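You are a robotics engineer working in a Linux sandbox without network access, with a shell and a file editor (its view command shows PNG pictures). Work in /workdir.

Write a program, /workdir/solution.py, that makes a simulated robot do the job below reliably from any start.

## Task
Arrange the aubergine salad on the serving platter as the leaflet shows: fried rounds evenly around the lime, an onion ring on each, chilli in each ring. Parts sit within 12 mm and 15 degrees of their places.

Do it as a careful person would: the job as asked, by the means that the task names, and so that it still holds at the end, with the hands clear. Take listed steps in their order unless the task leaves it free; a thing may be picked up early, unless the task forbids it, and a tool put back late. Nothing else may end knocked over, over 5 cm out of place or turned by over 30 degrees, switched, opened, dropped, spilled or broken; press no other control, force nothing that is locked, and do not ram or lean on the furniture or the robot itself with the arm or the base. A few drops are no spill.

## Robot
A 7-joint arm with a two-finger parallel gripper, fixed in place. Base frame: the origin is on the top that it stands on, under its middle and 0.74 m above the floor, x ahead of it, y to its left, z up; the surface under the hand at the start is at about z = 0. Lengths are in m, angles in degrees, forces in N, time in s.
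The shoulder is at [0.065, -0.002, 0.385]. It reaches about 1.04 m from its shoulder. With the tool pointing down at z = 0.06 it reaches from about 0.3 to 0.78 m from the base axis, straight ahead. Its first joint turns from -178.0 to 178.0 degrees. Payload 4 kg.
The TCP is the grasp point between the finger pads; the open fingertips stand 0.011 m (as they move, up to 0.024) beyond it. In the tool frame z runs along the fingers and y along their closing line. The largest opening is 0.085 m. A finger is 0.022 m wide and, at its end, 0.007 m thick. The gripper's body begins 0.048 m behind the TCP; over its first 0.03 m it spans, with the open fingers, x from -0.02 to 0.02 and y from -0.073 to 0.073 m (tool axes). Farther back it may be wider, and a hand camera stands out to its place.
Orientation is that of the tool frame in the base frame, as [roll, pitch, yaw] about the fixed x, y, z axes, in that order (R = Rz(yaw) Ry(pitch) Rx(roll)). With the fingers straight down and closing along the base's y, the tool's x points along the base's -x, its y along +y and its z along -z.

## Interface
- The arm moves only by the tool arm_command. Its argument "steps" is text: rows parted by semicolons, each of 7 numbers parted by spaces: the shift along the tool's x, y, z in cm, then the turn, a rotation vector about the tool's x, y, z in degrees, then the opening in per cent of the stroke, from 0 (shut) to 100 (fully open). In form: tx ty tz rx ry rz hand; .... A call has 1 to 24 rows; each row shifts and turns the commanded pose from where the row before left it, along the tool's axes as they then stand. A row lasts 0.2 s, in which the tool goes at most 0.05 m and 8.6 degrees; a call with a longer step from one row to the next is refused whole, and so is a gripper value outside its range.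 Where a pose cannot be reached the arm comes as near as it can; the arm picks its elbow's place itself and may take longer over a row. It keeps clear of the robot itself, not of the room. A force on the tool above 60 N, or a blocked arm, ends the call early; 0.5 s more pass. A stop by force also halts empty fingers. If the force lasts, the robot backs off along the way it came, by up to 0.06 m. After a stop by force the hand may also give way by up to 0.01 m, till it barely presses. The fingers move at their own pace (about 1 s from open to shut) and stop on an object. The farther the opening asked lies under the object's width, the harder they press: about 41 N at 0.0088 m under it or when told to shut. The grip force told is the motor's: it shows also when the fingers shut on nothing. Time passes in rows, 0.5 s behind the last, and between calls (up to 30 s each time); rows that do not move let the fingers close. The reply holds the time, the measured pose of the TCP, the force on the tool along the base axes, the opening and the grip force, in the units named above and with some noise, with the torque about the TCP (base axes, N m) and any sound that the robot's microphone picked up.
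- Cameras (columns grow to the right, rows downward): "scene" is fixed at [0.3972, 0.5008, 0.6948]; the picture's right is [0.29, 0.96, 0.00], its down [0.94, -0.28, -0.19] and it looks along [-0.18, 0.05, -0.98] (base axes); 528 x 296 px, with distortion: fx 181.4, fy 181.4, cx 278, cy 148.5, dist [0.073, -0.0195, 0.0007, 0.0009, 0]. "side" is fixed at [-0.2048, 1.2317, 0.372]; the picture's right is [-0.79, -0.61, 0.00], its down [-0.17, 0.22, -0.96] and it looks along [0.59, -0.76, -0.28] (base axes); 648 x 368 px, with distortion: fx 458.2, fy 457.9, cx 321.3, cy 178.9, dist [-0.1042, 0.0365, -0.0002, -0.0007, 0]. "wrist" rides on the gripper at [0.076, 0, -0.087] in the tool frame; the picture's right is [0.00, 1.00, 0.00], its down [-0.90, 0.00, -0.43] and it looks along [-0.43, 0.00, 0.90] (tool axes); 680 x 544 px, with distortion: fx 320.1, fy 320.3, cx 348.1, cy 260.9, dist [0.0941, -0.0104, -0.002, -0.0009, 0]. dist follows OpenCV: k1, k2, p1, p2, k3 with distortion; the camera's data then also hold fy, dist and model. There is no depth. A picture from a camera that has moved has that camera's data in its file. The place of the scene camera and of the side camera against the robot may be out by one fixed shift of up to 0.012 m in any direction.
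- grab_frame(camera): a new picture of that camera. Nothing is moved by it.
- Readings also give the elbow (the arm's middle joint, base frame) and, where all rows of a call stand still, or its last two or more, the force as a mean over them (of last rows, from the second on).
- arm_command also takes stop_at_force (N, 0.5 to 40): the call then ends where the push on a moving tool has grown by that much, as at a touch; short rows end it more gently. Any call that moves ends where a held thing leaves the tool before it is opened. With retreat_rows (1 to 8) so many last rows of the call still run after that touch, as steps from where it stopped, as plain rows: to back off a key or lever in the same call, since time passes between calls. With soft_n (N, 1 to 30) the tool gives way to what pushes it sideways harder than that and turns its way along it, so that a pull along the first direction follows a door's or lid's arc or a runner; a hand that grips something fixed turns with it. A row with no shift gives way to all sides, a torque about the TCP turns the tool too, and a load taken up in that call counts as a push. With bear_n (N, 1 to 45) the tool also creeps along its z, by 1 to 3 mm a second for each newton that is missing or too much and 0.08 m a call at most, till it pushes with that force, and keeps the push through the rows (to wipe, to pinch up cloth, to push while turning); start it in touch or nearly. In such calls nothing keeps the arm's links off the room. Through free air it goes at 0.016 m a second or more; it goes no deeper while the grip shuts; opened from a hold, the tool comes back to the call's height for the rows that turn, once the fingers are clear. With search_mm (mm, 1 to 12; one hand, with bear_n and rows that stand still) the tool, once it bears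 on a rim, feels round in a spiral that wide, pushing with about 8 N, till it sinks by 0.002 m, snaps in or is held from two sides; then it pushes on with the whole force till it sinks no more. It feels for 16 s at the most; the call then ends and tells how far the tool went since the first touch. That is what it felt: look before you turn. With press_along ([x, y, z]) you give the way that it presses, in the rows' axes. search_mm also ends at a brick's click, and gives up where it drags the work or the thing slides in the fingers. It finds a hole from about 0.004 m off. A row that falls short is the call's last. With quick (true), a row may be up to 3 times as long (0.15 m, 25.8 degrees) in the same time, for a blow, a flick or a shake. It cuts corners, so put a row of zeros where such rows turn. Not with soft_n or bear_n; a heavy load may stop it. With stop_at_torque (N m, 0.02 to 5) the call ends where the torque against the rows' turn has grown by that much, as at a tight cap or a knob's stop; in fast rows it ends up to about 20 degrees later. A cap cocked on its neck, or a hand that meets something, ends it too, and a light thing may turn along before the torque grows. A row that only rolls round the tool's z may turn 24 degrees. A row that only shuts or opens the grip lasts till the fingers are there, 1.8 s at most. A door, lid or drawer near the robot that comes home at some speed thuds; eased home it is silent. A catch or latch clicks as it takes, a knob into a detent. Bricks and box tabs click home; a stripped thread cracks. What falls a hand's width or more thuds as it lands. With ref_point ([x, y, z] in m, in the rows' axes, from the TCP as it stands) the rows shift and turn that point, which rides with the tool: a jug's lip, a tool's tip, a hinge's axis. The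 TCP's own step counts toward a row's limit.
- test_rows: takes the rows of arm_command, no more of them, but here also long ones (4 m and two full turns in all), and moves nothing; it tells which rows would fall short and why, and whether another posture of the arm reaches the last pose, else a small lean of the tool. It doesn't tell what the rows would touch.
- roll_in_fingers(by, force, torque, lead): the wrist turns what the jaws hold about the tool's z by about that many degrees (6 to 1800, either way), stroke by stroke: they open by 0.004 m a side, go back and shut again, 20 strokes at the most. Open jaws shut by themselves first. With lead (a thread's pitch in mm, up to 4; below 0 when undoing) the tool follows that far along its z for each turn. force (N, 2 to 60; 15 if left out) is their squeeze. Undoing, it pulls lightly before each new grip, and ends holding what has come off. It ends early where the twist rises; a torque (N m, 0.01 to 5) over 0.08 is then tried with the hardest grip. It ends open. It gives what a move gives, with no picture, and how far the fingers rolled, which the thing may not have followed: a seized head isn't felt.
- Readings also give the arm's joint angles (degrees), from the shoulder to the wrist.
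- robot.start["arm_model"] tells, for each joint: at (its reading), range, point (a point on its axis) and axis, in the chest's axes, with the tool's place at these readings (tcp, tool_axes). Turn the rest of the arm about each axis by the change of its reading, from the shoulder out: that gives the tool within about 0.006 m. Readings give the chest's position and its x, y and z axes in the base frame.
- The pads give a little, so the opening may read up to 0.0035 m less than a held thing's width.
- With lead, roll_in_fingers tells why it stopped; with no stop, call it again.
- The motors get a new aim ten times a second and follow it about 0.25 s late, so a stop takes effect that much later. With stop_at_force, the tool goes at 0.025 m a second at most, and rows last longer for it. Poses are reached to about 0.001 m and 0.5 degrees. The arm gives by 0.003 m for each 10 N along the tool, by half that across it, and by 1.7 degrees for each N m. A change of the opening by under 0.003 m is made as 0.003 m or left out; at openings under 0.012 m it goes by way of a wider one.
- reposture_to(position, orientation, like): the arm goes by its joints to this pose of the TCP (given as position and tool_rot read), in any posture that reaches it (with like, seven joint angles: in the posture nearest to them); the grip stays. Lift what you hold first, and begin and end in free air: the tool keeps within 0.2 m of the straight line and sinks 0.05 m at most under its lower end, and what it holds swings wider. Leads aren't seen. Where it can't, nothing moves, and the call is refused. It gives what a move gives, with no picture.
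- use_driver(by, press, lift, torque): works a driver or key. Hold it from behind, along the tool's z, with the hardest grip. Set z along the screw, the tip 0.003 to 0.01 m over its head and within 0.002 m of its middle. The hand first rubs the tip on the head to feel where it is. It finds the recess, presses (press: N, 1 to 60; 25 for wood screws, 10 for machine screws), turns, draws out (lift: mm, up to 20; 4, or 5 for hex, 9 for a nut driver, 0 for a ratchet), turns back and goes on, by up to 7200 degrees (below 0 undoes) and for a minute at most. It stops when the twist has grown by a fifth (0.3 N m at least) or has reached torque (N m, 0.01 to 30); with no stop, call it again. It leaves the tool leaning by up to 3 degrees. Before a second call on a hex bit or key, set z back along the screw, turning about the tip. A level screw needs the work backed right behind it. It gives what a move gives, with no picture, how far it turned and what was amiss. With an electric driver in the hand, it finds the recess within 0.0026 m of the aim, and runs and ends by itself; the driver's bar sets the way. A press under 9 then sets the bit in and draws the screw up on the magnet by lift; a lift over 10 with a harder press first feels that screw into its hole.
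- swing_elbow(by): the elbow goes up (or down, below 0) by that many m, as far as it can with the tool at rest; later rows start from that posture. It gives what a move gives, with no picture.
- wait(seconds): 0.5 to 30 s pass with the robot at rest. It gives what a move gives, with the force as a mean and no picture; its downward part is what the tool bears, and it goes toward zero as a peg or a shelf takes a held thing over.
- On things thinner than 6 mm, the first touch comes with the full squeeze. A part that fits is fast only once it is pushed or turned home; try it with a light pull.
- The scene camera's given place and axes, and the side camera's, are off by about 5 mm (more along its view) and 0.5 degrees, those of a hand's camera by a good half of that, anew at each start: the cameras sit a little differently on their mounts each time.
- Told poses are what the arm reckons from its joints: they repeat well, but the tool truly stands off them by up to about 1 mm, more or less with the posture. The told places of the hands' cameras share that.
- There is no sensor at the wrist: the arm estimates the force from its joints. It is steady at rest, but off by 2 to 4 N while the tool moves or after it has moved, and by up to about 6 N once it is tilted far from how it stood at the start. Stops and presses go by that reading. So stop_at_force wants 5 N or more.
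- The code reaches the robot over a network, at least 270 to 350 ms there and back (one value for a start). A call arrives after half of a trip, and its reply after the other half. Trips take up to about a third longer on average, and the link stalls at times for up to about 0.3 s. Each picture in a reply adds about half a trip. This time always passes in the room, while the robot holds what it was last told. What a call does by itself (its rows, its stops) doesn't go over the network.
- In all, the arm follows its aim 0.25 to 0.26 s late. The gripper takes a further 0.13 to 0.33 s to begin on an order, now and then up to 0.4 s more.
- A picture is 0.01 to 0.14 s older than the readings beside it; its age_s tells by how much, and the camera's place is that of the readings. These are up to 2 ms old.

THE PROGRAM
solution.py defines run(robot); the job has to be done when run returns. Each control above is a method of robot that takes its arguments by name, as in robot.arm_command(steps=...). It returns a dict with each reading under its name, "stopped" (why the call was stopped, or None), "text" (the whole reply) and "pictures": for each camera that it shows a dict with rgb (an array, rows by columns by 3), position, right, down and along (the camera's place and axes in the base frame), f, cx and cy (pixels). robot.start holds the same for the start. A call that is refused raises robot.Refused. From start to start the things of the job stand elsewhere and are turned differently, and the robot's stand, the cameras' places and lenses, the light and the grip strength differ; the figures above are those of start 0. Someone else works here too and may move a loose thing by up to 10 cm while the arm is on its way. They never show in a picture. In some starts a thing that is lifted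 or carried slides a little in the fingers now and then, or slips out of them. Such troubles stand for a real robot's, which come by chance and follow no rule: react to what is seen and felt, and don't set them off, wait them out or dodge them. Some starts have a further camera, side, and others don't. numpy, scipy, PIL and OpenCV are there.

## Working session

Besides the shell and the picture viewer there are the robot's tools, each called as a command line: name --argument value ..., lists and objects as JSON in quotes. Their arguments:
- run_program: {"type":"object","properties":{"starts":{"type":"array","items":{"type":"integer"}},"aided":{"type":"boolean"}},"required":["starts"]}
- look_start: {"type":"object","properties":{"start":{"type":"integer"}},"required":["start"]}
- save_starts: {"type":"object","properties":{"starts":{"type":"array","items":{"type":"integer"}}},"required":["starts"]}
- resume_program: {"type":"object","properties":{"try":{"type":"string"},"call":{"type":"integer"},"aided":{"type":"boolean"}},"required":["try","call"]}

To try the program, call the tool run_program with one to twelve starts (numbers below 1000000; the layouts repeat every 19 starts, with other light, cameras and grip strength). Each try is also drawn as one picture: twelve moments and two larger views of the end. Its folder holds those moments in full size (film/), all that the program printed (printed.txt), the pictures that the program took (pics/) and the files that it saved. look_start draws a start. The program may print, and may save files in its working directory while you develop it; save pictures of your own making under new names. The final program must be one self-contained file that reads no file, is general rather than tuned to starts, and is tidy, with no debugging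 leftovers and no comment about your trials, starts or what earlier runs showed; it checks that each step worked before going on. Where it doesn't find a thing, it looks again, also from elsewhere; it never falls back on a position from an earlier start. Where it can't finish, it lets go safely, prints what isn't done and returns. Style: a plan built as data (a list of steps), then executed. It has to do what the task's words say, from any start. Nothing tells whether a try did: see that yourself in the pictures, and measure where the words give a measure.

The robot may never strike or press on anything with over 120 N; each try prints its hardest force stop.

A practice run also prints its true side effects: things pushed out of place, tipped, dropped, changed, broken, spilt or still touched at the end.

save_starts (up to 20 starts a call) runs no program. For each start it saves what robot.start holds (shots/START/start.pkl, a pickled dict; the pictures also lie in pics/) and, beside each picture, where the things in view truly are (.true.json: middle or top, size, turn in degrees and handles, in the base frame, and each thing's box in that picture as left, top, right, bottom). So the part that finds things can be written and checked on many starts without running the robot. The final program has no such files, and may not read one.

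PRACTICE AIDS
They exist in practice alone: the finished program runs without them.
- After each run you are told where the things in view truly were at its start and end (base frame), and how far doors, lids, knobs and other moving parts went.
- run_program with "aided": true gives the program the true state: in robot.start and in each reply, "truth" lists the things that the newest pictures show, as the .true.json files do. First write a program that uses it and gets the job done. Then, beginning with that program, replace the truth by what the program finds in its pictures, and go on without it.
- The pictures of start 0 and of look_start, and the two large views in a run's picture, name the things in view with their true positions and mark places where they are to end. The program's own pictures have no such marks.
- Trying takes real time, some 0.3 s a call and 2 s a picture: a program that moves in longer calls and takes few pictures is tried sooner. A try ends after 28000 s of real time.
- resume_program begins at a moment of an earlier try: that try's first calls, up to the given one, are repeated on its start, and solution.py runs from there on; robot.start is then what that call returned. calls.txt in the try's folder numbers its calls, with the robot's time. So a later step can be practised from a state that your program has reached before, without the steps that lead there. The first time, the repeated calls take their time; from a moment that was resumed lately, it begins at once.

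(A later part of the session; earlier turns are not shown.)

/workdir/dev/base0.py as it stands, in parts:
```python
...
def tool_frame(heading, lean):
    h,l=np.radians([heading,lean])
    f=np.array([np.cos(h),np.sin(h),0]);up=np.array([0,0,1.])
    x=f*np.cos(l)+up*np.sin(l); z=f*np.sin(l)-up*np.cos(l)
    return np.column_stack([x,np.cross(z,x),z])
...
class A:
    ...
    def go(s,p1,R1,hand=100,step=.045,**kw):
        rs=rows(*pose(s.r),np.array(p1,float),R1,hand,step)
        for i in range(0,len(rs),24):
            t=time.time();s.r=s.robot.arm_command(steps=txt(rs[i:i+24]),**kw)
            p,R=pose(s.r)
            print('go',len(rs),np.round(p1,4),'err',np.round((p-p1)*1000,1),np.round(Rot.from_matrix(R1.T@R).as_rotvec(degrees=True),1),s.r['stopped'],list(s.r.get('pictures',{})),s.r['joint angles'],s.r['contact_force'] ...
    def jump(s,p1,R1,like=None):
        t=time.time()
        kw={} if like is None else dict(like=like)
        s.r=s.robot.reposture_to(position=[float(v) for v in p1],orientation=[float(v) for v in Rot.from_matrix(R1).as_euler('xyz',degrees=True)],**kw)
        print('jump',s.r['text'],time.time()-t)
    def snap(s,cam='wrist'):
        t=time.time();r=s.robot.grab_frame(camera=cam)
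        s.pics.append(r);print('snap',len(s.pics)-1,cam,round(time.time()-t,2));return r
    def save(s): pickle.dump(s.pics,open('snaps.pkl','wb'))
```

run_program --starts '[0]' --aided true

```text
start 0: the program ran to its end; ended at 36 s after 28 calls; force stops 0; side effects: none; picture: runs/004_start0/film.png
truly, at the start (base frame, m): serving platter middle [0.27, 0.749, 0.011], turned -85.0 degrees; lime half middle [0.481, 0.43, 0.011], turned -180.0 degrees; fried aubergine round middle [0.118, 0.574, 0.013], turned -178.0 degrees; red onion ring middle [0.388, 0.365, 0.017], turned 69.0 degrees; green chilli piece middle [0.086, 0.507, 0.007], turned -174.0 degrees; fried aubergine round middle [0.239, 0.473, 0.019], turned 36.0 degrees; red onion ring middle [0.315, 0.495, 0.017], turned 0.0 degrees; green chilli piece middle [0.259, 0.359, 0.019], turned 126.0 degrees; fried aubergine round middle [0.19, 0.556, 0.019], turned -24.0 degrees; red onion ring middle [0.385, 0.495, 0.017], turned 0.0 degrees; green chilli piece middle [0.242, 0.414, 0.019], turned -77.0 degrees; fried aubergine round middle [0.162, 0.481, 0.019], turned -71.0 degrees; red onion ring middle [0.321, 0.344, 0.017], turned 154.0 degrees; green chilli piece middle [0.108, 0.38, 0.007], turned -104.0 degrees; fried aubergine round middle [0.11, 0.299, 0.007], turned -178.0 degrees; red onion ring middle [0.306, 0.428, 0.017], turned 105.0 degrees
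truly, at the end (base frame, m): serving platter middle [0.27, 0.749, 0.011], turned -85.0 degrees; lime half middle [0.481, 0.43, 0.011], turned -180.0 degrees; fried aubergine round middle [0.118, 0.574, 0.013], turned -178.0 degrees; red onion ring middle [0.388, 0.365, 0.017], turned 69.0 degrees; green chilli piece middle [0.086, 0.507, 0.007], turned -174.0 degrees; fried aubergine round middle [0.239, 0.473, 0.019], turned 36.0 degrees; red onion ring middle [0.315, 0.495, 0.017], turned 0.0 degrees; green chilli piece middle [0.259, 0.359, 0.019], turned 126.0 degrees; fried aubergine round middle [0.19, 0.556, 0.019], turned -24.0 degrees; red onion ring middle [0.385, 0.495, 0.017], turned 0.0 degrees; green chilli piece middle [0.242, 0.414, 0.019], turned -77.0 degrees; fried aubergine round middle [0.162, 0.481, 0.019], turned -71.0 degrees; red onion ring middle [0.321, 0.344, 0.017], turned 154.0 degrees; green chilli piece middle [0.108, 0.38, 0.007], turned -104.0 degrees; fried aubergine round middle [0.11, 0.299, 0.007], turned -178.0 degrees; red onion ring middle [0.306, 0.428, 0.017], turned 105.0 degrees
]}, {'name': 'fried aubergine round', 'centre': [0.11, 0.299, 0.007], 'size': [0.046, 0.046, 0.015], 'yaw': -178.0, 'tilt': 0, 'foot_top_z': [0.0, 0.015]}, {'name': 'red onion ring', 'centre': [0.306, 0.428, 0.017], 'size': [0.038, 0.037, 0.01], 'yaw': 105.0, 'tilt': 0, 'foot_top_z': [0.012, 0.022]}], 'pictures': {}}
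go 2 [0.25 0.45 0.3 ] err [-0.4  0.3  0.4] [ 0.1 -0.5  0.5] None [] [63.5, 17.3, -7.4, 113.5, 14.6, 25.8, -22.4] [-0.2, -1.6, 1.0] 0.0853 0.1 t 10.3 1.01
snap 3 wrist 1.49
go 5 [0.25 0.65 0.3 ] err [-1.2  0.1  0.2] [-0.3  0.2 -0.1] None [] [74.0, 39.3, -5.5, 75.5, 16.6, 42.3, -27.6] [-0.8, -0.8, 0.0] 0.0853 0.0 t 12.8 1.4
snap 4 wrist 1.48
go 4 [0.25 0.68 0.15] err [ 0.4  0.2 -0.3] [-0.1 -0.  -0. ] None [] [71.1, 53.9, -7.8, 77.2, 19.5, 25.3, -20.3] [-0.1, -0.3, -1.1] 0.0853 0.0 t 15.0 1.22
snap 5 wrist 1.74
go 8 [0.33 0.62 0.2 ] err [ 0.2  0.1 -0.1] [ 0.5 -0.1  0. ] None [] [120.8, 73.6, 63.2, 91.0, -1.7, 15.9, -79.0] [-2.1, -1.7, 0.4] 0.0853 0.0 t 17.9 1.57
snap 6 wrist 1.74
go 2 [0.36 0.56 0.16] err [-0.4  0.5  0.7] [0.1 0.3 0.3] None [] [125.3, 90.8, 71.1, 92.1, -7.6, 21.4, -91.9] [-1.4, -1.4, 2.5] 0.0853 0.1 t 19.6 0.99
snap 7 wrist 1.46
go 3 [0.33 0.68 0.16] err [ 0.6 -0.6 -1.3] [-0.4 -0.4 -0.3] None [] [122.3, 89.9, 70.1, 85.9, -4.6, 6.8, -85.8] [-1.1, -0.5, 2.1] 0.0853 0.1 t 21.6 1.15
snap 8 wrist 1.85
go 7 [0.25 0.45 0.3 ] err [ 0.7 -0.7 -0.6] [ 0.3  0.3 -0. ] None [] [79.4, 20.4, 1.2, 109.1, 30.8, 37.0, -70.9] [-0.8, -0.9, -0.1] 0.0853 0.2 t 26.5 2.71
snap 9 wrist 1.49
go 4 [0.35 0.3  0.3 ] err [-0.5 -0.2  0. ] [ 0.2  0.1 -0. ] None [] [53.9, 9.2, 1.4, 125.1, 22.6, 23.9, -41.5] [-1.1, 0.7, 1.1] 0.0853 0.0 t 28.8 1.48
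snap 10 wrist 1.56
go 4 [0.35 0.15 0.3 ] err [-0.3  0.1  0.3] [ 0.  -0.  -0.1] None [] [41.8, -3.4, 9.4, 138.9, 16.3, 20.8, -26.2] [-1.2, 0.0, 1.1] 0.0853 0.1 t 31.1 1.27
snap 11 wrist 1.55
go 7 [0.25 0.4  0.15] err [ 0.4 -0.4 -1.8] [-0.2 -0.4  0.2] None [] [91.9, 36.4, 26.9, 130.2, 36.2, -7.1, -64.7] [0.8, 0.1, 0.2] 0.0853 0.1 t 34.2 1.77
snap 12 wrist 1.94
time_s: 34.2
position: [0.2504, 0.3996, 0.1482]
tool_rot: [179.9, -24.6, 44.8]
contact_force: [0.8, 0.1, 0.2]
wrist_torque: [0.05, -0.01, -0.22]
grip_width: 0.0853
finger_force: 0.1
joint angles: [91.9, 36.4, 26.9, 130.2, 36.2, -7.1, -64.7]
elbow: [0.0578, 0.2522, 0.722]
joints allow a turn about the tool's z of: [220.0, -290.0]
chest position: [-0.0001, -0.0, 0.3849]
chest axes: [[1.0, 0.0, 0.0], [0.0, 1.0, 0.0], [0.0, 0.0, 1.0]]
snap 13 side 1.15
snap 14 scene 1.0
```

```bash
cd /workdir; ls runs/004_start0 runs/004_start0/pics; cut -c1-400 runs/004_start0/printed.txt | head -40; cat runs/004_start0/calls.txt | cut -c1-200 | head -5; python3 -c "
import cv2,numpy as np,pickle
P=pickle.load(open('runs/004_start0/snaps.pkl','rb'))
ims=[P[i]['pictures']['wrist']['rgb'][...,::-1] for i in (3,5,7,9,10,12)]
cv2.imwrite('out/a.png',np.vstack([np.hstack(ims[:3]),np.hstack(ims[3:])]))"
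```

```text
runs/004_start0:
calls.txt
film
film.png
pics
printed.txt
snaps.pkl
solution.py

runs/004_start0/pics:
000_scene.json
000_scene.png
000_side.json
000_side.png
000_wrist.json
000_wrist.png
003_wrist.json
003_wrist.png
004_side.json
004_side.png
005_scene.json
005_scene.png
009_wrist.json
009_wrist.png
011_wrist.json
011_wrist.png
014_wrist.json
014_wrist.png
016_wrist.json
016_wrist.png
018_wrist.json
018_wrist.png
021_wrist.json
021_wrist.png
023_wrist.json
023_wrist.png
026_wrist.json
026_wrist.png
028_wrist.json
028_wrist.png
031_wrist.json
031_wrist.png
032_side.json
032_side.png
033_scene.json
033_scene.png
jump time_s: 6.9
position: [0.2503, 0.3996, 0.3598]
tool_rot: [179.8, -10.2, 60.2]
contact_force: [-1.1, 0.1, 0.8]
wrist_torque: [0.03, -0.3, -0.36]
grip_width: 0.0853
finger_force: 0.0
joint angles: [60.0, 14.2, -6.4, 100.1, 3.4, 55.7, -7.6]
elbow: [0.116, 0.0861, 0.793]
chest position: [-0.0001, -0.0, 0.3849]
chest axes: [[1.0, 0.0, 0.0], [0.0, 1.0, 0.0], [0.0, 0.0, 1.0]] 4.174680709838867
snap 0 wrist 1.99
taken ['stopped', 'text', 'taken', 'truth', 'pictures']
snap 1 side 0.93
snap 2 scene 0.83
{'stopped': None, 'text': 'would fall short: row 9, 10, 11, 12, 13, 14 (row 9: joint 4 at its end (1 is at the shoulder); short by 0.044 m and 1.0 degrees; no clear posture reaches the last pose from here)', 'would fall short': 'row 9, 10, 11, 12, 13, 14 (row 9: joint 4 at its end (1 is at the shoulder); short by 0.044 m and 1.0 degrees; no clear posture reaches the last pose from here)', 'truth':
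{'stopped': None, 'text': 'every row is in reach', 'every row is in reach': '', 'truth': [{'name': 'serving platter', 'centre': [0.27, 0.749, 0.011], 'size': [0.252, 0.252, 0.021], 'yaw': -85.0, 'tilt': 0, 'foot_top_z': [0.0, 0.021]}, {'name': 'lime half', 'centre': [0.481, 0.43, 0.011], 'size': [0.042, 0.042, 0.021], 'yaw': -180.0, 'tilt': 0, 'foot_top_z': [0.0, 0.021]}, {'name': 'fried aubergine
go 2 [0.25 0.45 0.3 ] err [-0.4  0.3  0.4] [ 0.1 -0.5  0.5] None [] [63.5, 17.3, -7.4, 113.5, 14.6, 25.8, -22.4] [-0.2, -1.6, 1.0] 0.0853 0.1 t 10.3 1.01
snap 3 wrist 1.49
go 5 [0.25 0.65 0.3 ] err [-1.2  0.1  0.2] [-0.3  0.2 -0.1] None [] [74.0, 39.3, -5.5, 75.5, 16.6, 42.3, -27.6] [-0.8, -0.8, 0.0] 0.0853 0.0 t 12.8 1.4
snap 4 wrist 1.48
go 4 [0.25 0.68 0.15] err [ 0.4  0.2 -0.3] [-0.1 -0.  -0. ] None [] [71.1, 53.9, -7.8, 77.2, 19.5, 25.3, -20.3] [-0.1, -0.3, -1.1] 0.0853 0.0 t 15.0 1.22
snap 5 wrist 1.74
go 8 [0.33 0.62 0.2 ] err [ 0.2  0.1 -0.1] [ 0.5 -0.1  0. ] None [] [120.8, 73.6, 63.2, 91.0, -1.7, 15.9, -79.0] [-2.1, -1.7, 0.4] 0.0853 0.0 t 17.9 1.57
snap 6 wrist 1.74
go 2 [0.36 0.56 0.16] err [-0.4  0.5  0.7] [0.1 0.3 0.3] None [] [125.3, 90.8, 71.1, 92.1, -7.6, 21.4, -91.9] [-1.4, -1.4, 2.5] 0.0853 0.1 t 19.6 0.99
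snap 7 wrist 1.46
go 3 [0.33 0.68 0.16] err [ 0.6 -0.6 -1.3] [-0.4 -0.4 -0.3] None [] [122.3, 89.9, 70.1, 85.9, -4.6, 6.8, -85.8] [-1.1, -0.5, 2.1] 0.0853 0.1 t 21.6 1.15
snap 8 wrist 1.85
go 7 [0.25 0.45 0.3 ] err [ 0.7 -0.7 -0.6] [ 0.3  0.3 -0. ] None [] [79.4, 20.4, 1.2, 109.1, 30.8, 37.0, -70.9] [-0.8, -0.9, -0.1] 0.0853 0.2 t 26.5 2.71
snap 9 wrist 1.49
go 4 [0.35 0.3  0.3 ] err [-0.5 -0.2  0. ] [ 0.2  0.1 -0. ] None [] [53.9, 9.2, 1.4, 125.1, 22.6, 23.9, -41.5] [-1.1, 0.7, 1.1] 0.0853 0.0 t 28.8 1.48
snap 10 wrist 1.56
go 4 [0.35 0.15 0.3 ] err [-0.3  0.1  0.3] [ 0.  -0.  -0.1] None [] [41.8, -3.4, 9.4, 138.9, 16.3, 20.8, -26.2] [-1.2, 0.0, 1.1] 0.0853 0.1 t 31.1 1.27
snap 11 wrist 1.55
go 7 [0.25 0.4  0.15] err [ 0.4 -0.4 -1.8] [-0.2 -0.4  0.2] None [] [91.9, 36.4, 26.9, 130.2, 36.2, -7.1, -64.7] [0.8, 0.1, 0.2] 0.0853 0.1 t 34.2 1.77
snap 12 wrist 1.94
time_s: 34.2
position: [0.2504, 0.3996, 0.1482]
tool_rot: [179.9, -24.6, 44.8]
1 6.9 s reposture_to
2 7.2 s grab_frame
3 7.7 s grab_frame
4 8.2 s grab_frame
5 8.6 s test_rows
```

View /workdir/out/a.png

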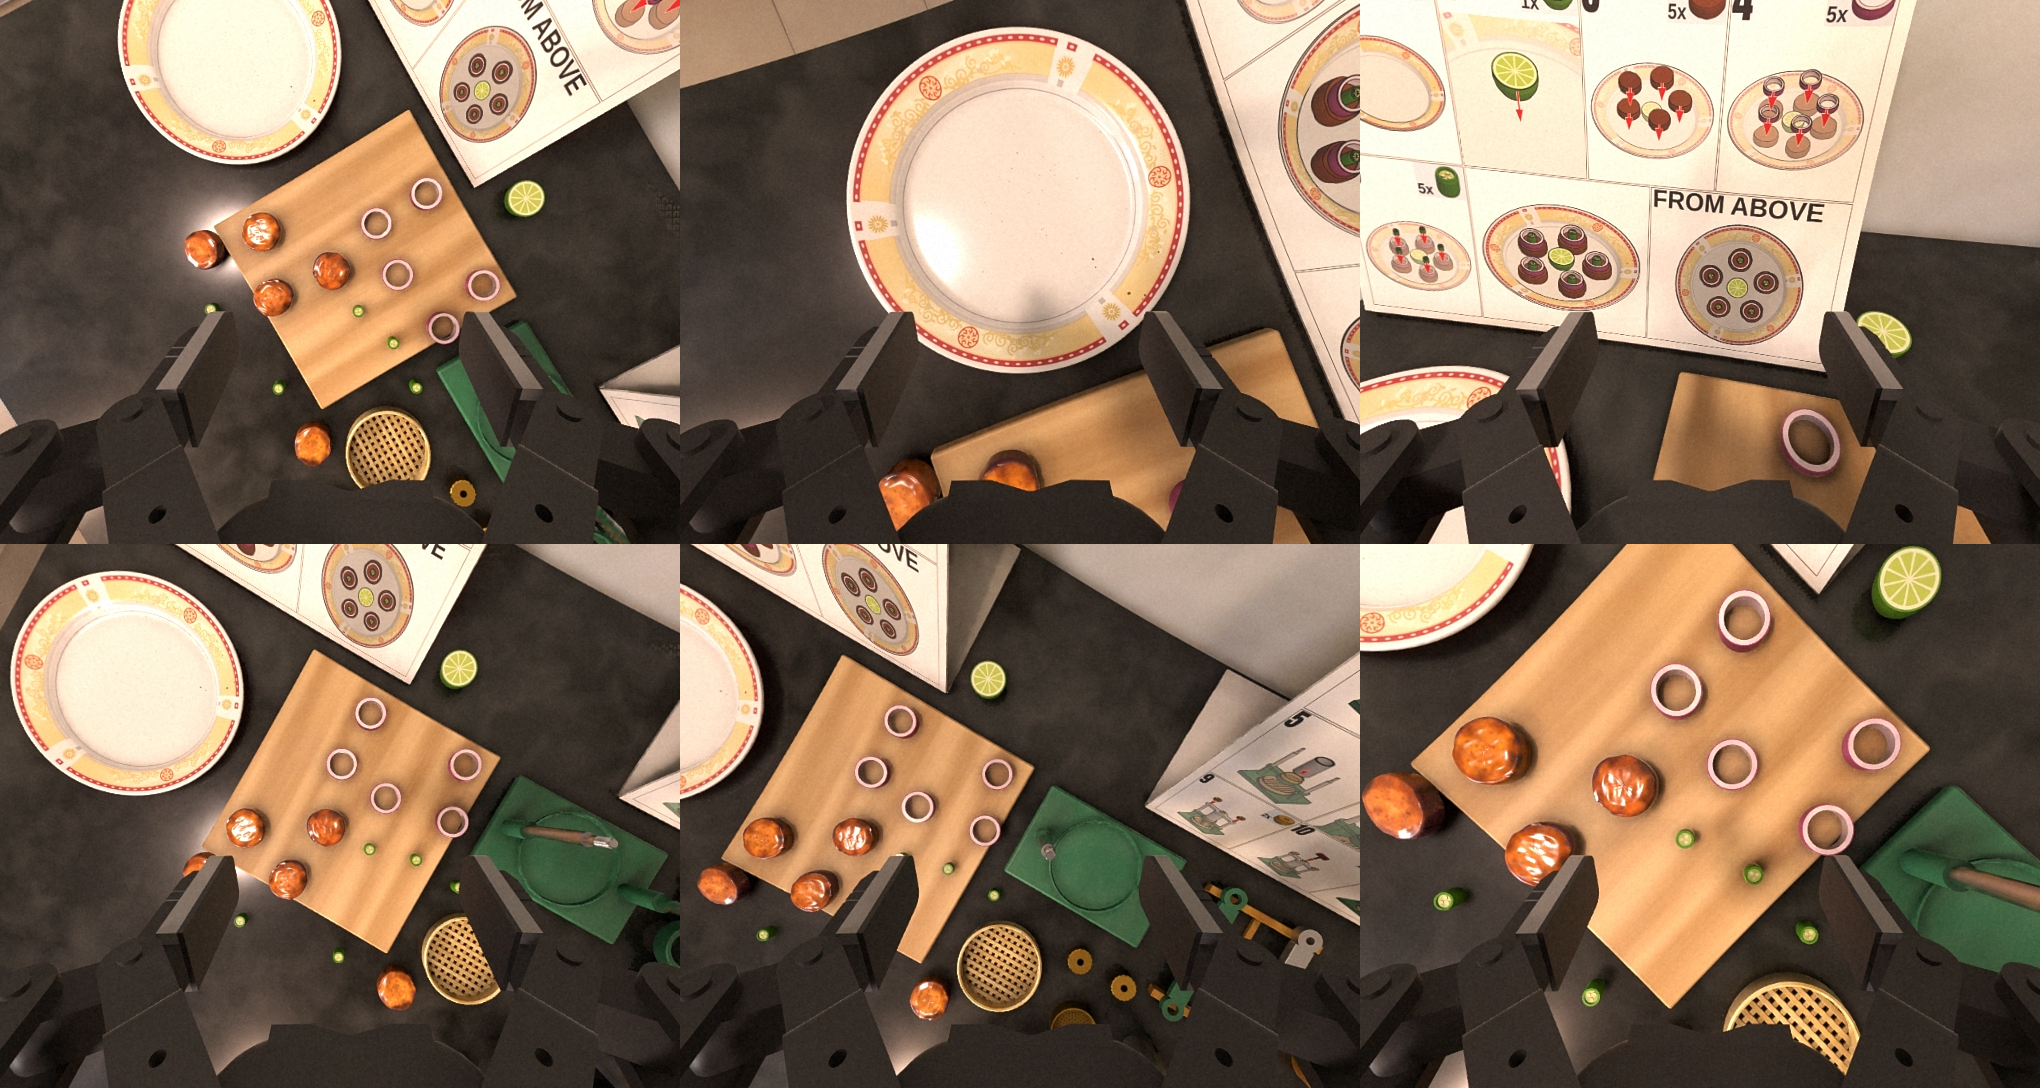

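View /workdir/runs/004_start0/film.png

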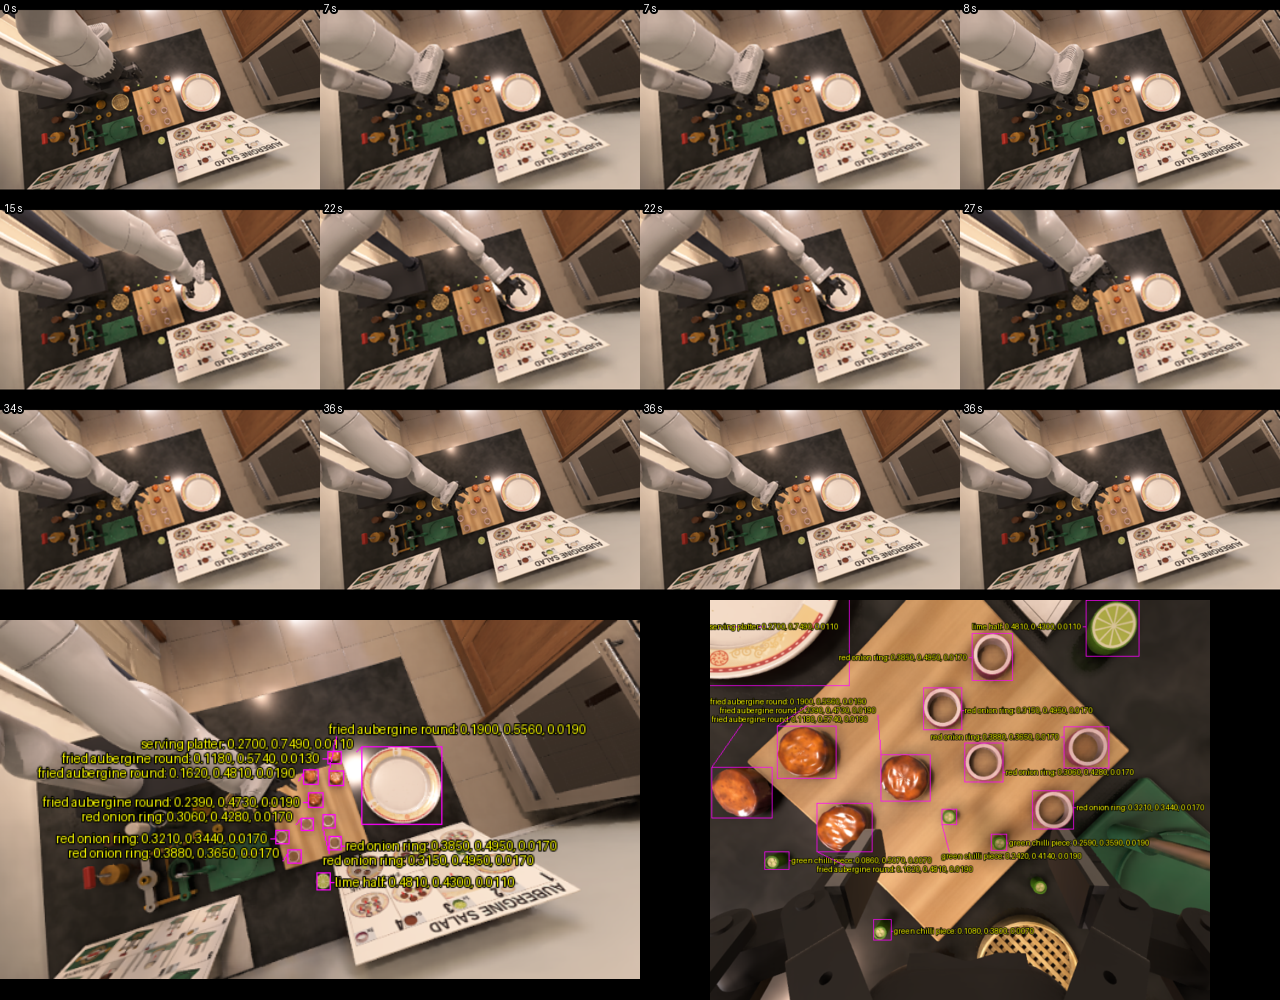

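```bash
cd /workdir; cat dev/base0.py > solution.py; cat >> solution.py <<'E'
def run(robot):
    a=A(robot)
    a.jump([.25,.40,.36],tool_frame(60,10),like=[60,20,0,90,0,65,0])
    for p,h,l in [([.25,.45,.36],60,25),([.30,.60,.30],20,50),([.38,.56,.12],0,75),([.425,.552,.075],0,80),([.42,.70,.075],0,80),([.40,.62,.17],0,80),([.30,.5,.30],30,30),([.35,.35,.32],0,40),([.45,.35,.30],70,30),([.42,.35,.32],-40,20),([.35,.10,.36],0,20),([.33,-.10,.38],-20,15),([.25,.25,.36],30,0),([.10,.36,.33],130,0),([.10,.36,.33],200,0),([.15,.55,.25],160,10),([.27,.70,.10],70,25),([.22,.72,.10],130,25)]:
        a.go(p,tool_frame(h,l));a.snap()
    for h,hand in [(127.7,100),(127.7,50),(127.7,15),(37.7,15),(37.7,100),(-52.3,100)]:
        a.go([.14,.75,.14],tool_frame(h,0),hand);a.go([.14,.75,.14],tool_frame(h,0),hand);a.snap('side');a.snap()
    a.save()
E
```

```text
(no output)
```

run_program --starts '[0]' --aided true

```text
start 0: the program ran to its end; ended at 91 s after 61 calls; force stops 0; side effects: none; picture: runs/005_start0/film.png
truly, at the start (base frame, m): serving platter middle [0.27, 0.749, 0.011], turned -85.0 degrees; lime half middle [0.481, 0.43, 0.011], turned -180.0 degrees; fried aubergine round middle [0.118, 0.574, 0.013], turned -178.0 degrees; red onion ring middle [0.388, 0.365, 0.017], turned 69.0 degrees; green chilli piece middle [0.086, 0.507, 0.007], turned -174.0 degrees; fried aubergine round middle [0.239, 0.473, 0.019], turned 36.0 degrees; red onion ring middle [0.315, 0.495, 0.017], turned 0.0 degrees; green chilli piece middle [0.259, 0.359, 0.019], turned 126.0 degrees; fried aubergine round middle [0.19, 0.556, 0.019], turned -24.0 degrees; red onion ring middle [0.385, 0.495, 0.017], turned 0.0 degrees; green chilli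 piece middle [0.242, 0.414, 0.019], turned -77.0 degrees; fried aubergine round middle [0.162, 0.481, 0.019], turned -71.0 degrees; red onion ring middle [0.321, 0.344, 0.017], turned 154.0 degrees; green chilli piece middle [0.108, 0.38, 0.007], turned -104.0 degrees; fried aubergine round middle [0.11, 0.299, 0.007], turned -178.0 degrees; red onion ring middle [0.306, 0.428, 0.017], turned 105.0 degrees
truly, at the end (base frame, m): serving platter middle [0.27, 0.749, 0.011], turned -85.0 degrees; lime half middle [0.481, 0.43, 0.011], turned -180.0 degrees; fried aubergine round middle [0.118, 0.574, 0.013], turned -178.0 degrees; red onion ring middle [0.388, 0.365, 0.017], turned 69.0 degrees; green chilli piece middle [0.086, 0.507, 0.007], turned -174.0 degrees; fried aubergine round middle [0.239, 0.473, 0.019], turned 36.0 degrees; red onion ring middle [0.315, 0.495, 0.017], turned 0.0 degrees; green chilli piece middle [0.259, 0.359, 0.019], turned 126.0 degrees; fried aubergine round middle [0.19, 0.556, 0.019], turned -24.0 degrees; red onion ring middle [0.385, 0.495, 0.017], turned 0.0 degrees; green chilli piece middle [0.242, 0.414, 0.019], turned -77.0 degrees; fried aubergine round middle [0.162, 0.481, 0.019], turned -71.0 degrees; red onion ring middle [0.321, 0.344, 0.017], turned 154.0 degrees; green chilli piece middle [0.108, 0.38, 0.007], turned -104.0 degrees; fried aubergine round middle [0.11, 0.299, 0.007], turned -178.0 degrees; red onion ring middle [0.306, 0.428, 0.017], turned 105.0 degrees
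.5, -37.4, 76.7, 18.4, 62.4, 68.8] [-0.2, -1.5, -1.3] 0.0853 0.1 t 54.7 1.72
snap 15 wrist 1.58
go 12 [0.27 0.7  0.1 ] err [0.6 0.  1.6] [0.3 0.2 0.1] None [] [73.9, 60.5, 0.4, 71.6, 2.7, 22.8, -6.1] [-1.3, -0.8, 0.5] 0.0853 0.1 t 58.4 2.62
snap 16 wrist 2.23
go 8 [0.22 0.72 0.1 ] err [ 0.  -0.4 -0.4] [ 0.2 -0.2 -0.1] None [] [57.1, 73.4, -33.9, 49.4, 13.0, 49.8, 57.9] [0.6, -0.1, -0.6] 0.0853 0.0 t 61.4 1.89
snap 17 wrist 1.72
go 4 [0.14 0.75 0.14] err [13.9 -5.1 -7.5] [-0.3  4.5 -0.1] None [] [81.2, 85.0, -19.8, 2.4, 16.7, 89.5, 45.7] [0.4, -1.2, -0.2] 0.0853 0.0 t 64.0 1.67
go 1 [0.14 0.75 0.14] err [12.1 -6.7 -6.3] [-0.5  4.  -0.1] None [] [81.1, 83.8, -18.9, 5.1, 16.4, 88.3, 45.0] [0.1, -0.9, -0.2] 0.0853 0.1 t 65.4 1.89
snap 18 side 1.5
snap 19 wrist 1.63
go 1 [0.14 0.75 0.14] err [10.7 -7.2 -5.6] [-0.7  3.5  0. ] None [] [81.9, 84.8, -17.8, 2.2, 15.8, 90.1, 45.1] [0.0, -0.7, -0.2] 0.042 0.1 t 68.0 1.46
go 1 [0.14 0.75 0.14] err [ 9.1 -7.4 -4.1] [-0.7  3.5  0. ] None [] [81.8, 84.1, -17.8, 3.7, 15.8, 89.4, 44.7] [0.1, -0.6, -0.3] 0.0424 0.1 t 69.2 0.94
snap 20 side 1.84
snap 21 wrist 1.68
go 1 [0.14 0.75 0.14] err [ 7.3 -8.3 -4.3] [-0.8  3.   0. ] None [] [82.3, 84.8, -17.4, 2.1, 15.8, 90.6, 44.7] [-0.4, -0.9, -0.4] 0.0132 0.1 t 71.8 1.42
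go 1 [0.14 0.75 0.14] err [ 6.1 -7.7 -4.3] [-0.8  3.  -0.1] None [] [82.5, 84.9, -17.4, 1.9, 15.8, 90.7, 44.7] [-0.2, -0.8, -0.5] 0.0132 0.0 t 72.8 0.97
snap 22 side 1.5
snap 23 wrist 1.59
go 12 [0.14 0.75 0.14] err [ 3.7 -8.  -3.8] [  0.9   2.5 -60.4] None [] [83.4, 84.8, -0.5, 1.2, 0.4, 91.4, 14.7] [-0.1, -1.1, -0.3] 0.0132 0.1 t 76.9 3.27
go 8 [0.14 0.75 0.14] err [ 2.1 -9.2 -3. ] [  0.9   2.3 -44.9] None [] [83.8, 84.2, 12.1, 1.9, -11.9, 91.6, -0.8] [0.2, -0.8, 0.2] 0.0132 0.1 t 79.3 3.16
snap 24 side 1.37
snap 25 wrist 1.73
go 6 [0.14 0.75 0.14] err [ 1.8 -9.3 -2.4] [  1.3   2.1 -37.6] None [] [83.9, 83.6, 11.9, 3.3, -12.0, 90.8, -7.9] [-0.1, -0.4, -0.7] 0.0764 0.1 t 81.9 1.72
go 5 [0.14 0.75 0.14] err [ 0.9 -9.6 -1.9] [  1.1   2.1 -30. ] None [] [84.0, 83.6, 14.1, 3.0, -14.0, 91.1, -15.6] [-0.6, -0.5, -0.3] 0.0853 0.1 t 83.6 1.67
snap 26 side 2.0
snap 27 wrist 1.72
go 16 [0.14 0.75 0.14] err [  1.  -10.   -2.7] [  2.4   0.7 -90.2] None [] [84.4, 84.1, 32.1, 1.5, -31.3, 92.4, -45.7] [-1.0, 0.0, -1.9] 0.0853 0.0 t 87.6 2.9
go 12 [0.14 0.75 0.14] err [ 0.3 -9.8 -2.2] [  2.5   0.7 -71.6] None [] [84.8, 84.0, 39.2, 1.5, -38.1, 92.6, -64.4] [0.2, -1.2, 0.3] 0.0853 0.1 t 90.1 2.2
snap 28 side 1.67
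snap 29 wrist 1.59
```

```bash
cd /workdir; python3 -c "
import cv2,numpy as np,pickle
P=pickle.load(open('runs/005_start0/snaps.pkl','rb'))
ims=[P[i]['pictures']['wrist']['rgb'][...,::-1] for i in (3,4,7,10,12,14)]
cv2.imwrite('out/a.png',np.vstack([np.hstack(ims[:3]),np.hstack(ims[3:])]))
ims=[cv2.resize(P[i]['pictures']['side']['rgb'][:260,170:470,::-1],None,fx=2,fy=2,interpolation=cv2.INTER_CUBIC) for i in (18,22,28)]
cv2.imwrite('out/b.png',np.hstack(ims))"
```

```text
(no output)
```

View /workdir/out/a.png

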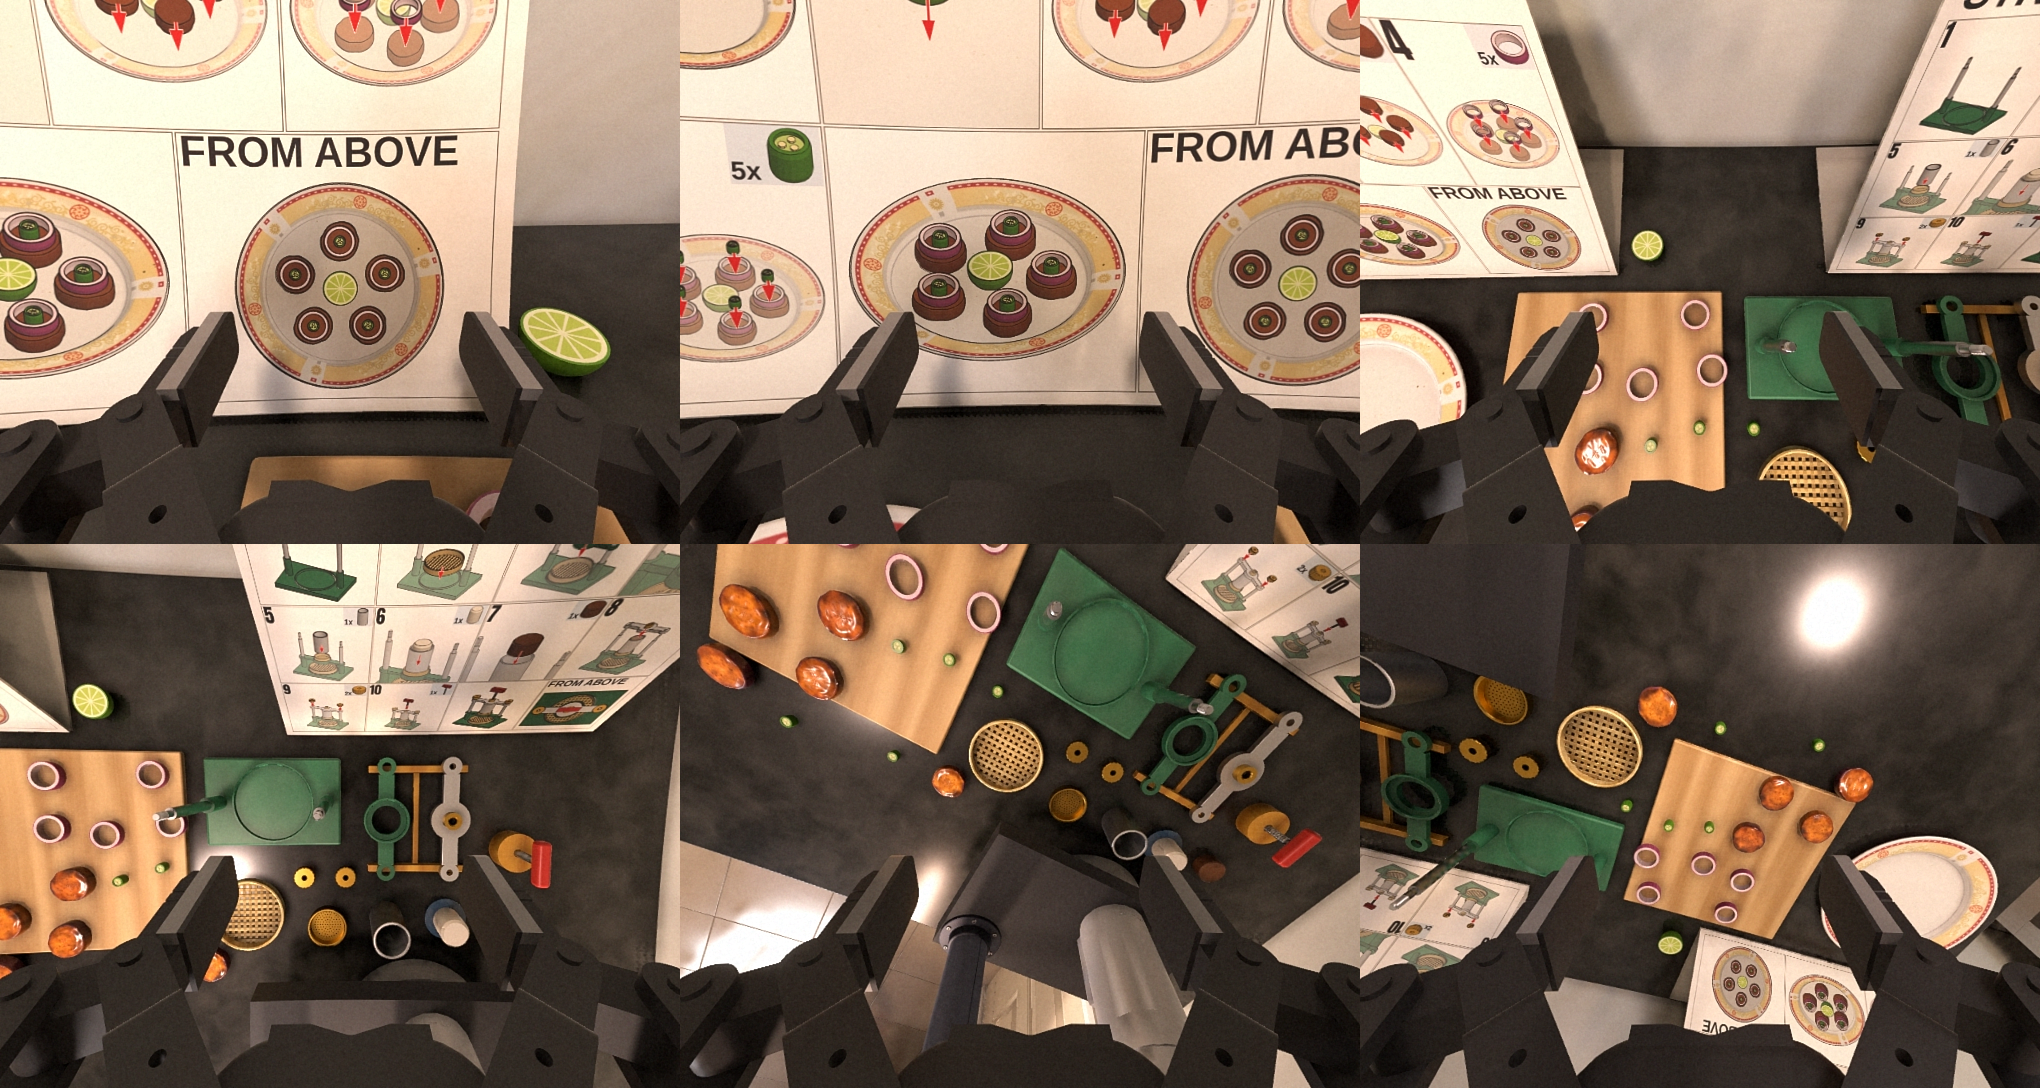

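View /workdir/out/b.png

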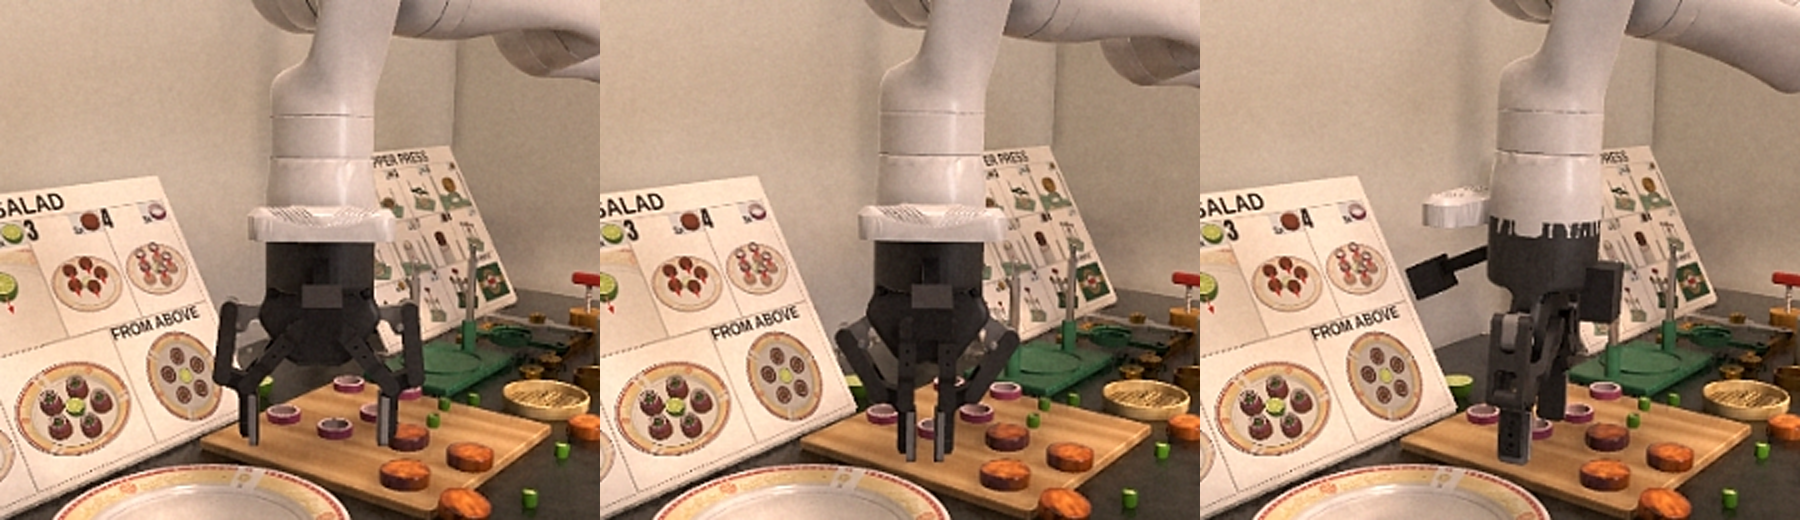

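```bash
cd /workdir; cat > dev/cam.py <<'E'
import numpy as np,cv2,pickle
from scipy.spatial.transform import Rotation as Rot
from scipy.optimize import least_squares
class V:
    def __init__(s,p,fix=np.zeros(6)):
        s.p=p;s.rgb=p['rgb'];s.K=np.array([[p['f'],0,p['cx']],[0,p['fy'],p['cy']],[0,0,1]]);s.d=np.array(p['dist'],float)
        s.R0=Rot.from_matrix(np.array([p['right'],p['down'],p['along']]).T).as_matrix();s.c0=np.array(p['position']);s.set(fix)
    def set(s,fix):
        s.c=s.c0+s.R0@fix[:3];s.R=s.R0@Rot.from_rotvec(fix[3:]).as_matrix()
    def proj(s,P):
        q=(np.asarray(P)-s.c)@s.R;z=np.maximum(q[...,2],1e-3);x=q[...,0]/z;y=q[...,1]/z;r=np.minimum(x*x+y*y,4);k=s.d
        g=1+k[0]*r+k[1]*r*r
        return np.stack([s.K[0,0]*(x*g+2*k[2]*x*y+k[3]*(r+2*x*x))+s.K[0,2],s.K[1,1]*(y*g+k[2]*(r+2*y*y)+2*k[3]*x*y)+s.K[1,2]],-1)
    def norm(s,uv):
        n=cv2.undistortPoints(np.asarray(uv,float).reshape(-1,1,2),s.K,s.d).reshape(-1,2);n=np.c_[n,np.ones(len(n))];return n/np.linalg.norm(n,axis=1,keepdims=True)
    def ray(s,uv): return s.norm(uv)@s.R.T
    def onz(s,uv,z):
        d=s.ray(uv);return s.c+d*((z-s.c[2])/d[:,2:])
def tri(obs):
    A=0;b=0
    for v,uv in obs:
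        d=v.ray([uv])[0];M=np.eye(3)-np.outer(d,d);A=A+M;b=b+M@v.c
    X=np.linalg.solve(A,b);return X,[np.round(v.proj(X)-uv,1) for v,uv in obs]
def gmask():
    m=np.full((544,680),255,'u1')
    cv2.fillPoly(m,[np.array([[0,400],[120,375],[195,295],[255,295],[255,370],[215,465],[490,465],[445,370],[445,295],[500,295],[580,375],[680,400],[680,544],[0,544]])],0);return m
def ba(vs):
    sift=cv2.SIFT_create(1500,contrastThreshold=.02);F=[]
    for v in vs:
        k,d=sift.detectAndCompute(cv2.cvtColor(v.rgb,cv2.COLOR_RGB2GRAY),gmask());F.append((v.norm(np.array([a.pt for a in k])-.25),d))
    M=[]
    def epi(i,j,a,b):
        da=a@vs[i].R.T;db=b@vs[j].R.T;t=vs[j].c-vs[i].c
        n1=np.cross(t,da);n2=np.cross(t,db)
        return (n1*db).sum(1)/np.sqrt((n1**2).sum(1)+(n2**2).sum(1))*320
    for i in range(len(vs)):
        for j in range(i):
            if np.linalg.norm(vs[i].c-vs[j].c)<.05: continue
            m=[a for a,b in cv2.BFMatcher().knnMatch(F[i][1],F[j][1],k=2) if a.distance<.75*b.distance]
            if len(m)<8: continue
            a=F[i][0][[x.queryIdx for x in m]];b=F[j][0][[x.trainIdx for x in m]];ok=abs(epi(i,j,a,b))<8
            M.append((i,j,a[ok],b[ok]))
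    def res(x):
        for v in vs:v.set(x)
        return np.concatenate([epi(*m) for m in M])
    r=least_squares(res,np.zeros(6),loss='cauchy',f_scale=.5,x_scale=.003);e=res(r.x)
    print('ba',np.round(r.x[:3]*1000,2),np.round(np.degrees(r.x[3:]),3),len(e),np.median(abs(e)),np.median(abs(res(np.zeros(6)))));res(r.x)
    return r.x,M
E
cat > dev/m1.py <<'E'
import sys;sys.path.insert(0,'dev')
from cam import *
P=pickle.load(open('runs/005_start0/snaps.pkl','rb'));Q=pickle.load(open('runs/004_start0/snaps.pkl','rb'))
A=[V(p['pictures']['wrist']) for p in P[:18]];B=[V(p['pictures']['wrist']) for p in Q if 'wrist' in p['pictures']]
ba(A);ba(B);x,M=ba(A+B);vs=A+B
pts=[]
for i,j,a,b in M:
    da=a@vs[i].R.T;db=b@vs[j].R.T;t=vs[j].c-vs[i].c;n=np.cross(da,db);nn=(n*n).sum(1)
    s=(np.cross(t,db)*n).sum(1)/nn;ok=(abs(n@t)/np.sqrt(nn)<.0007)&(nn>.06)&(s>.1)
    pts.append((vs[i].c+da*s[:,None])[ok])
pts=np.vstack(pts);pickle.dump((x,pts),open('out/ba0.pkl','wb'))
for name,sel in [('leaf1',(pts[:,0]>.43)&(pts[:,1]>.47)),('leaf2',(pts[:,0]>.43)&(pts[:,1]<.24))]:
    q=pts[sel&(pts[:,2]>0)&(pts[:,0]<.7)];r=least_squares(lambda k:q[:,0]-k[0]-k[1]*q[:,2]-k[2]*(q[:,1]-q[:,1].mean()),[.43,.5,0],loss='cauchy',f_scale=.002);print(name,len(q),r.x)
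E
python3 dev/m1.py; python3 -c "
import cv2,numpy as np,pickle
print(cv2.__version__,np.__version__)
P=pickle.load(open('runs/005_start0/snaps.pkl','rb'))
ims=[P[i]['pictures']['wrist']['rgb'][...,::-1] for i in (1,8,9,11,13,16)]
cv2.imwrite('out/a.png',np.vstack([np.hstack(ims[:3]),np.hstack(ims[3:])]))"
```

```text
ba [-1.78  1.97 -0.95] [0.067 0.28  0.274] 4867 0.4308030705025285 0.63166182652463
ba [-2.85  0.59 -3.  ] [-0.259  0.132 -0.034] 2641 0.3094721534175092 0.6449498215657674
ba [-1.5   0.8  -1.47] [-0.089  0.233  0.116] 15471 0.43435763540209554 0.6147538761215048
leaf1 3009 [ 0.43687518  0.58452385 -0.00925124]
leaf2 145 [0.44253038 0.57300988 0.00298319]
4.12.0 2.3.5
```

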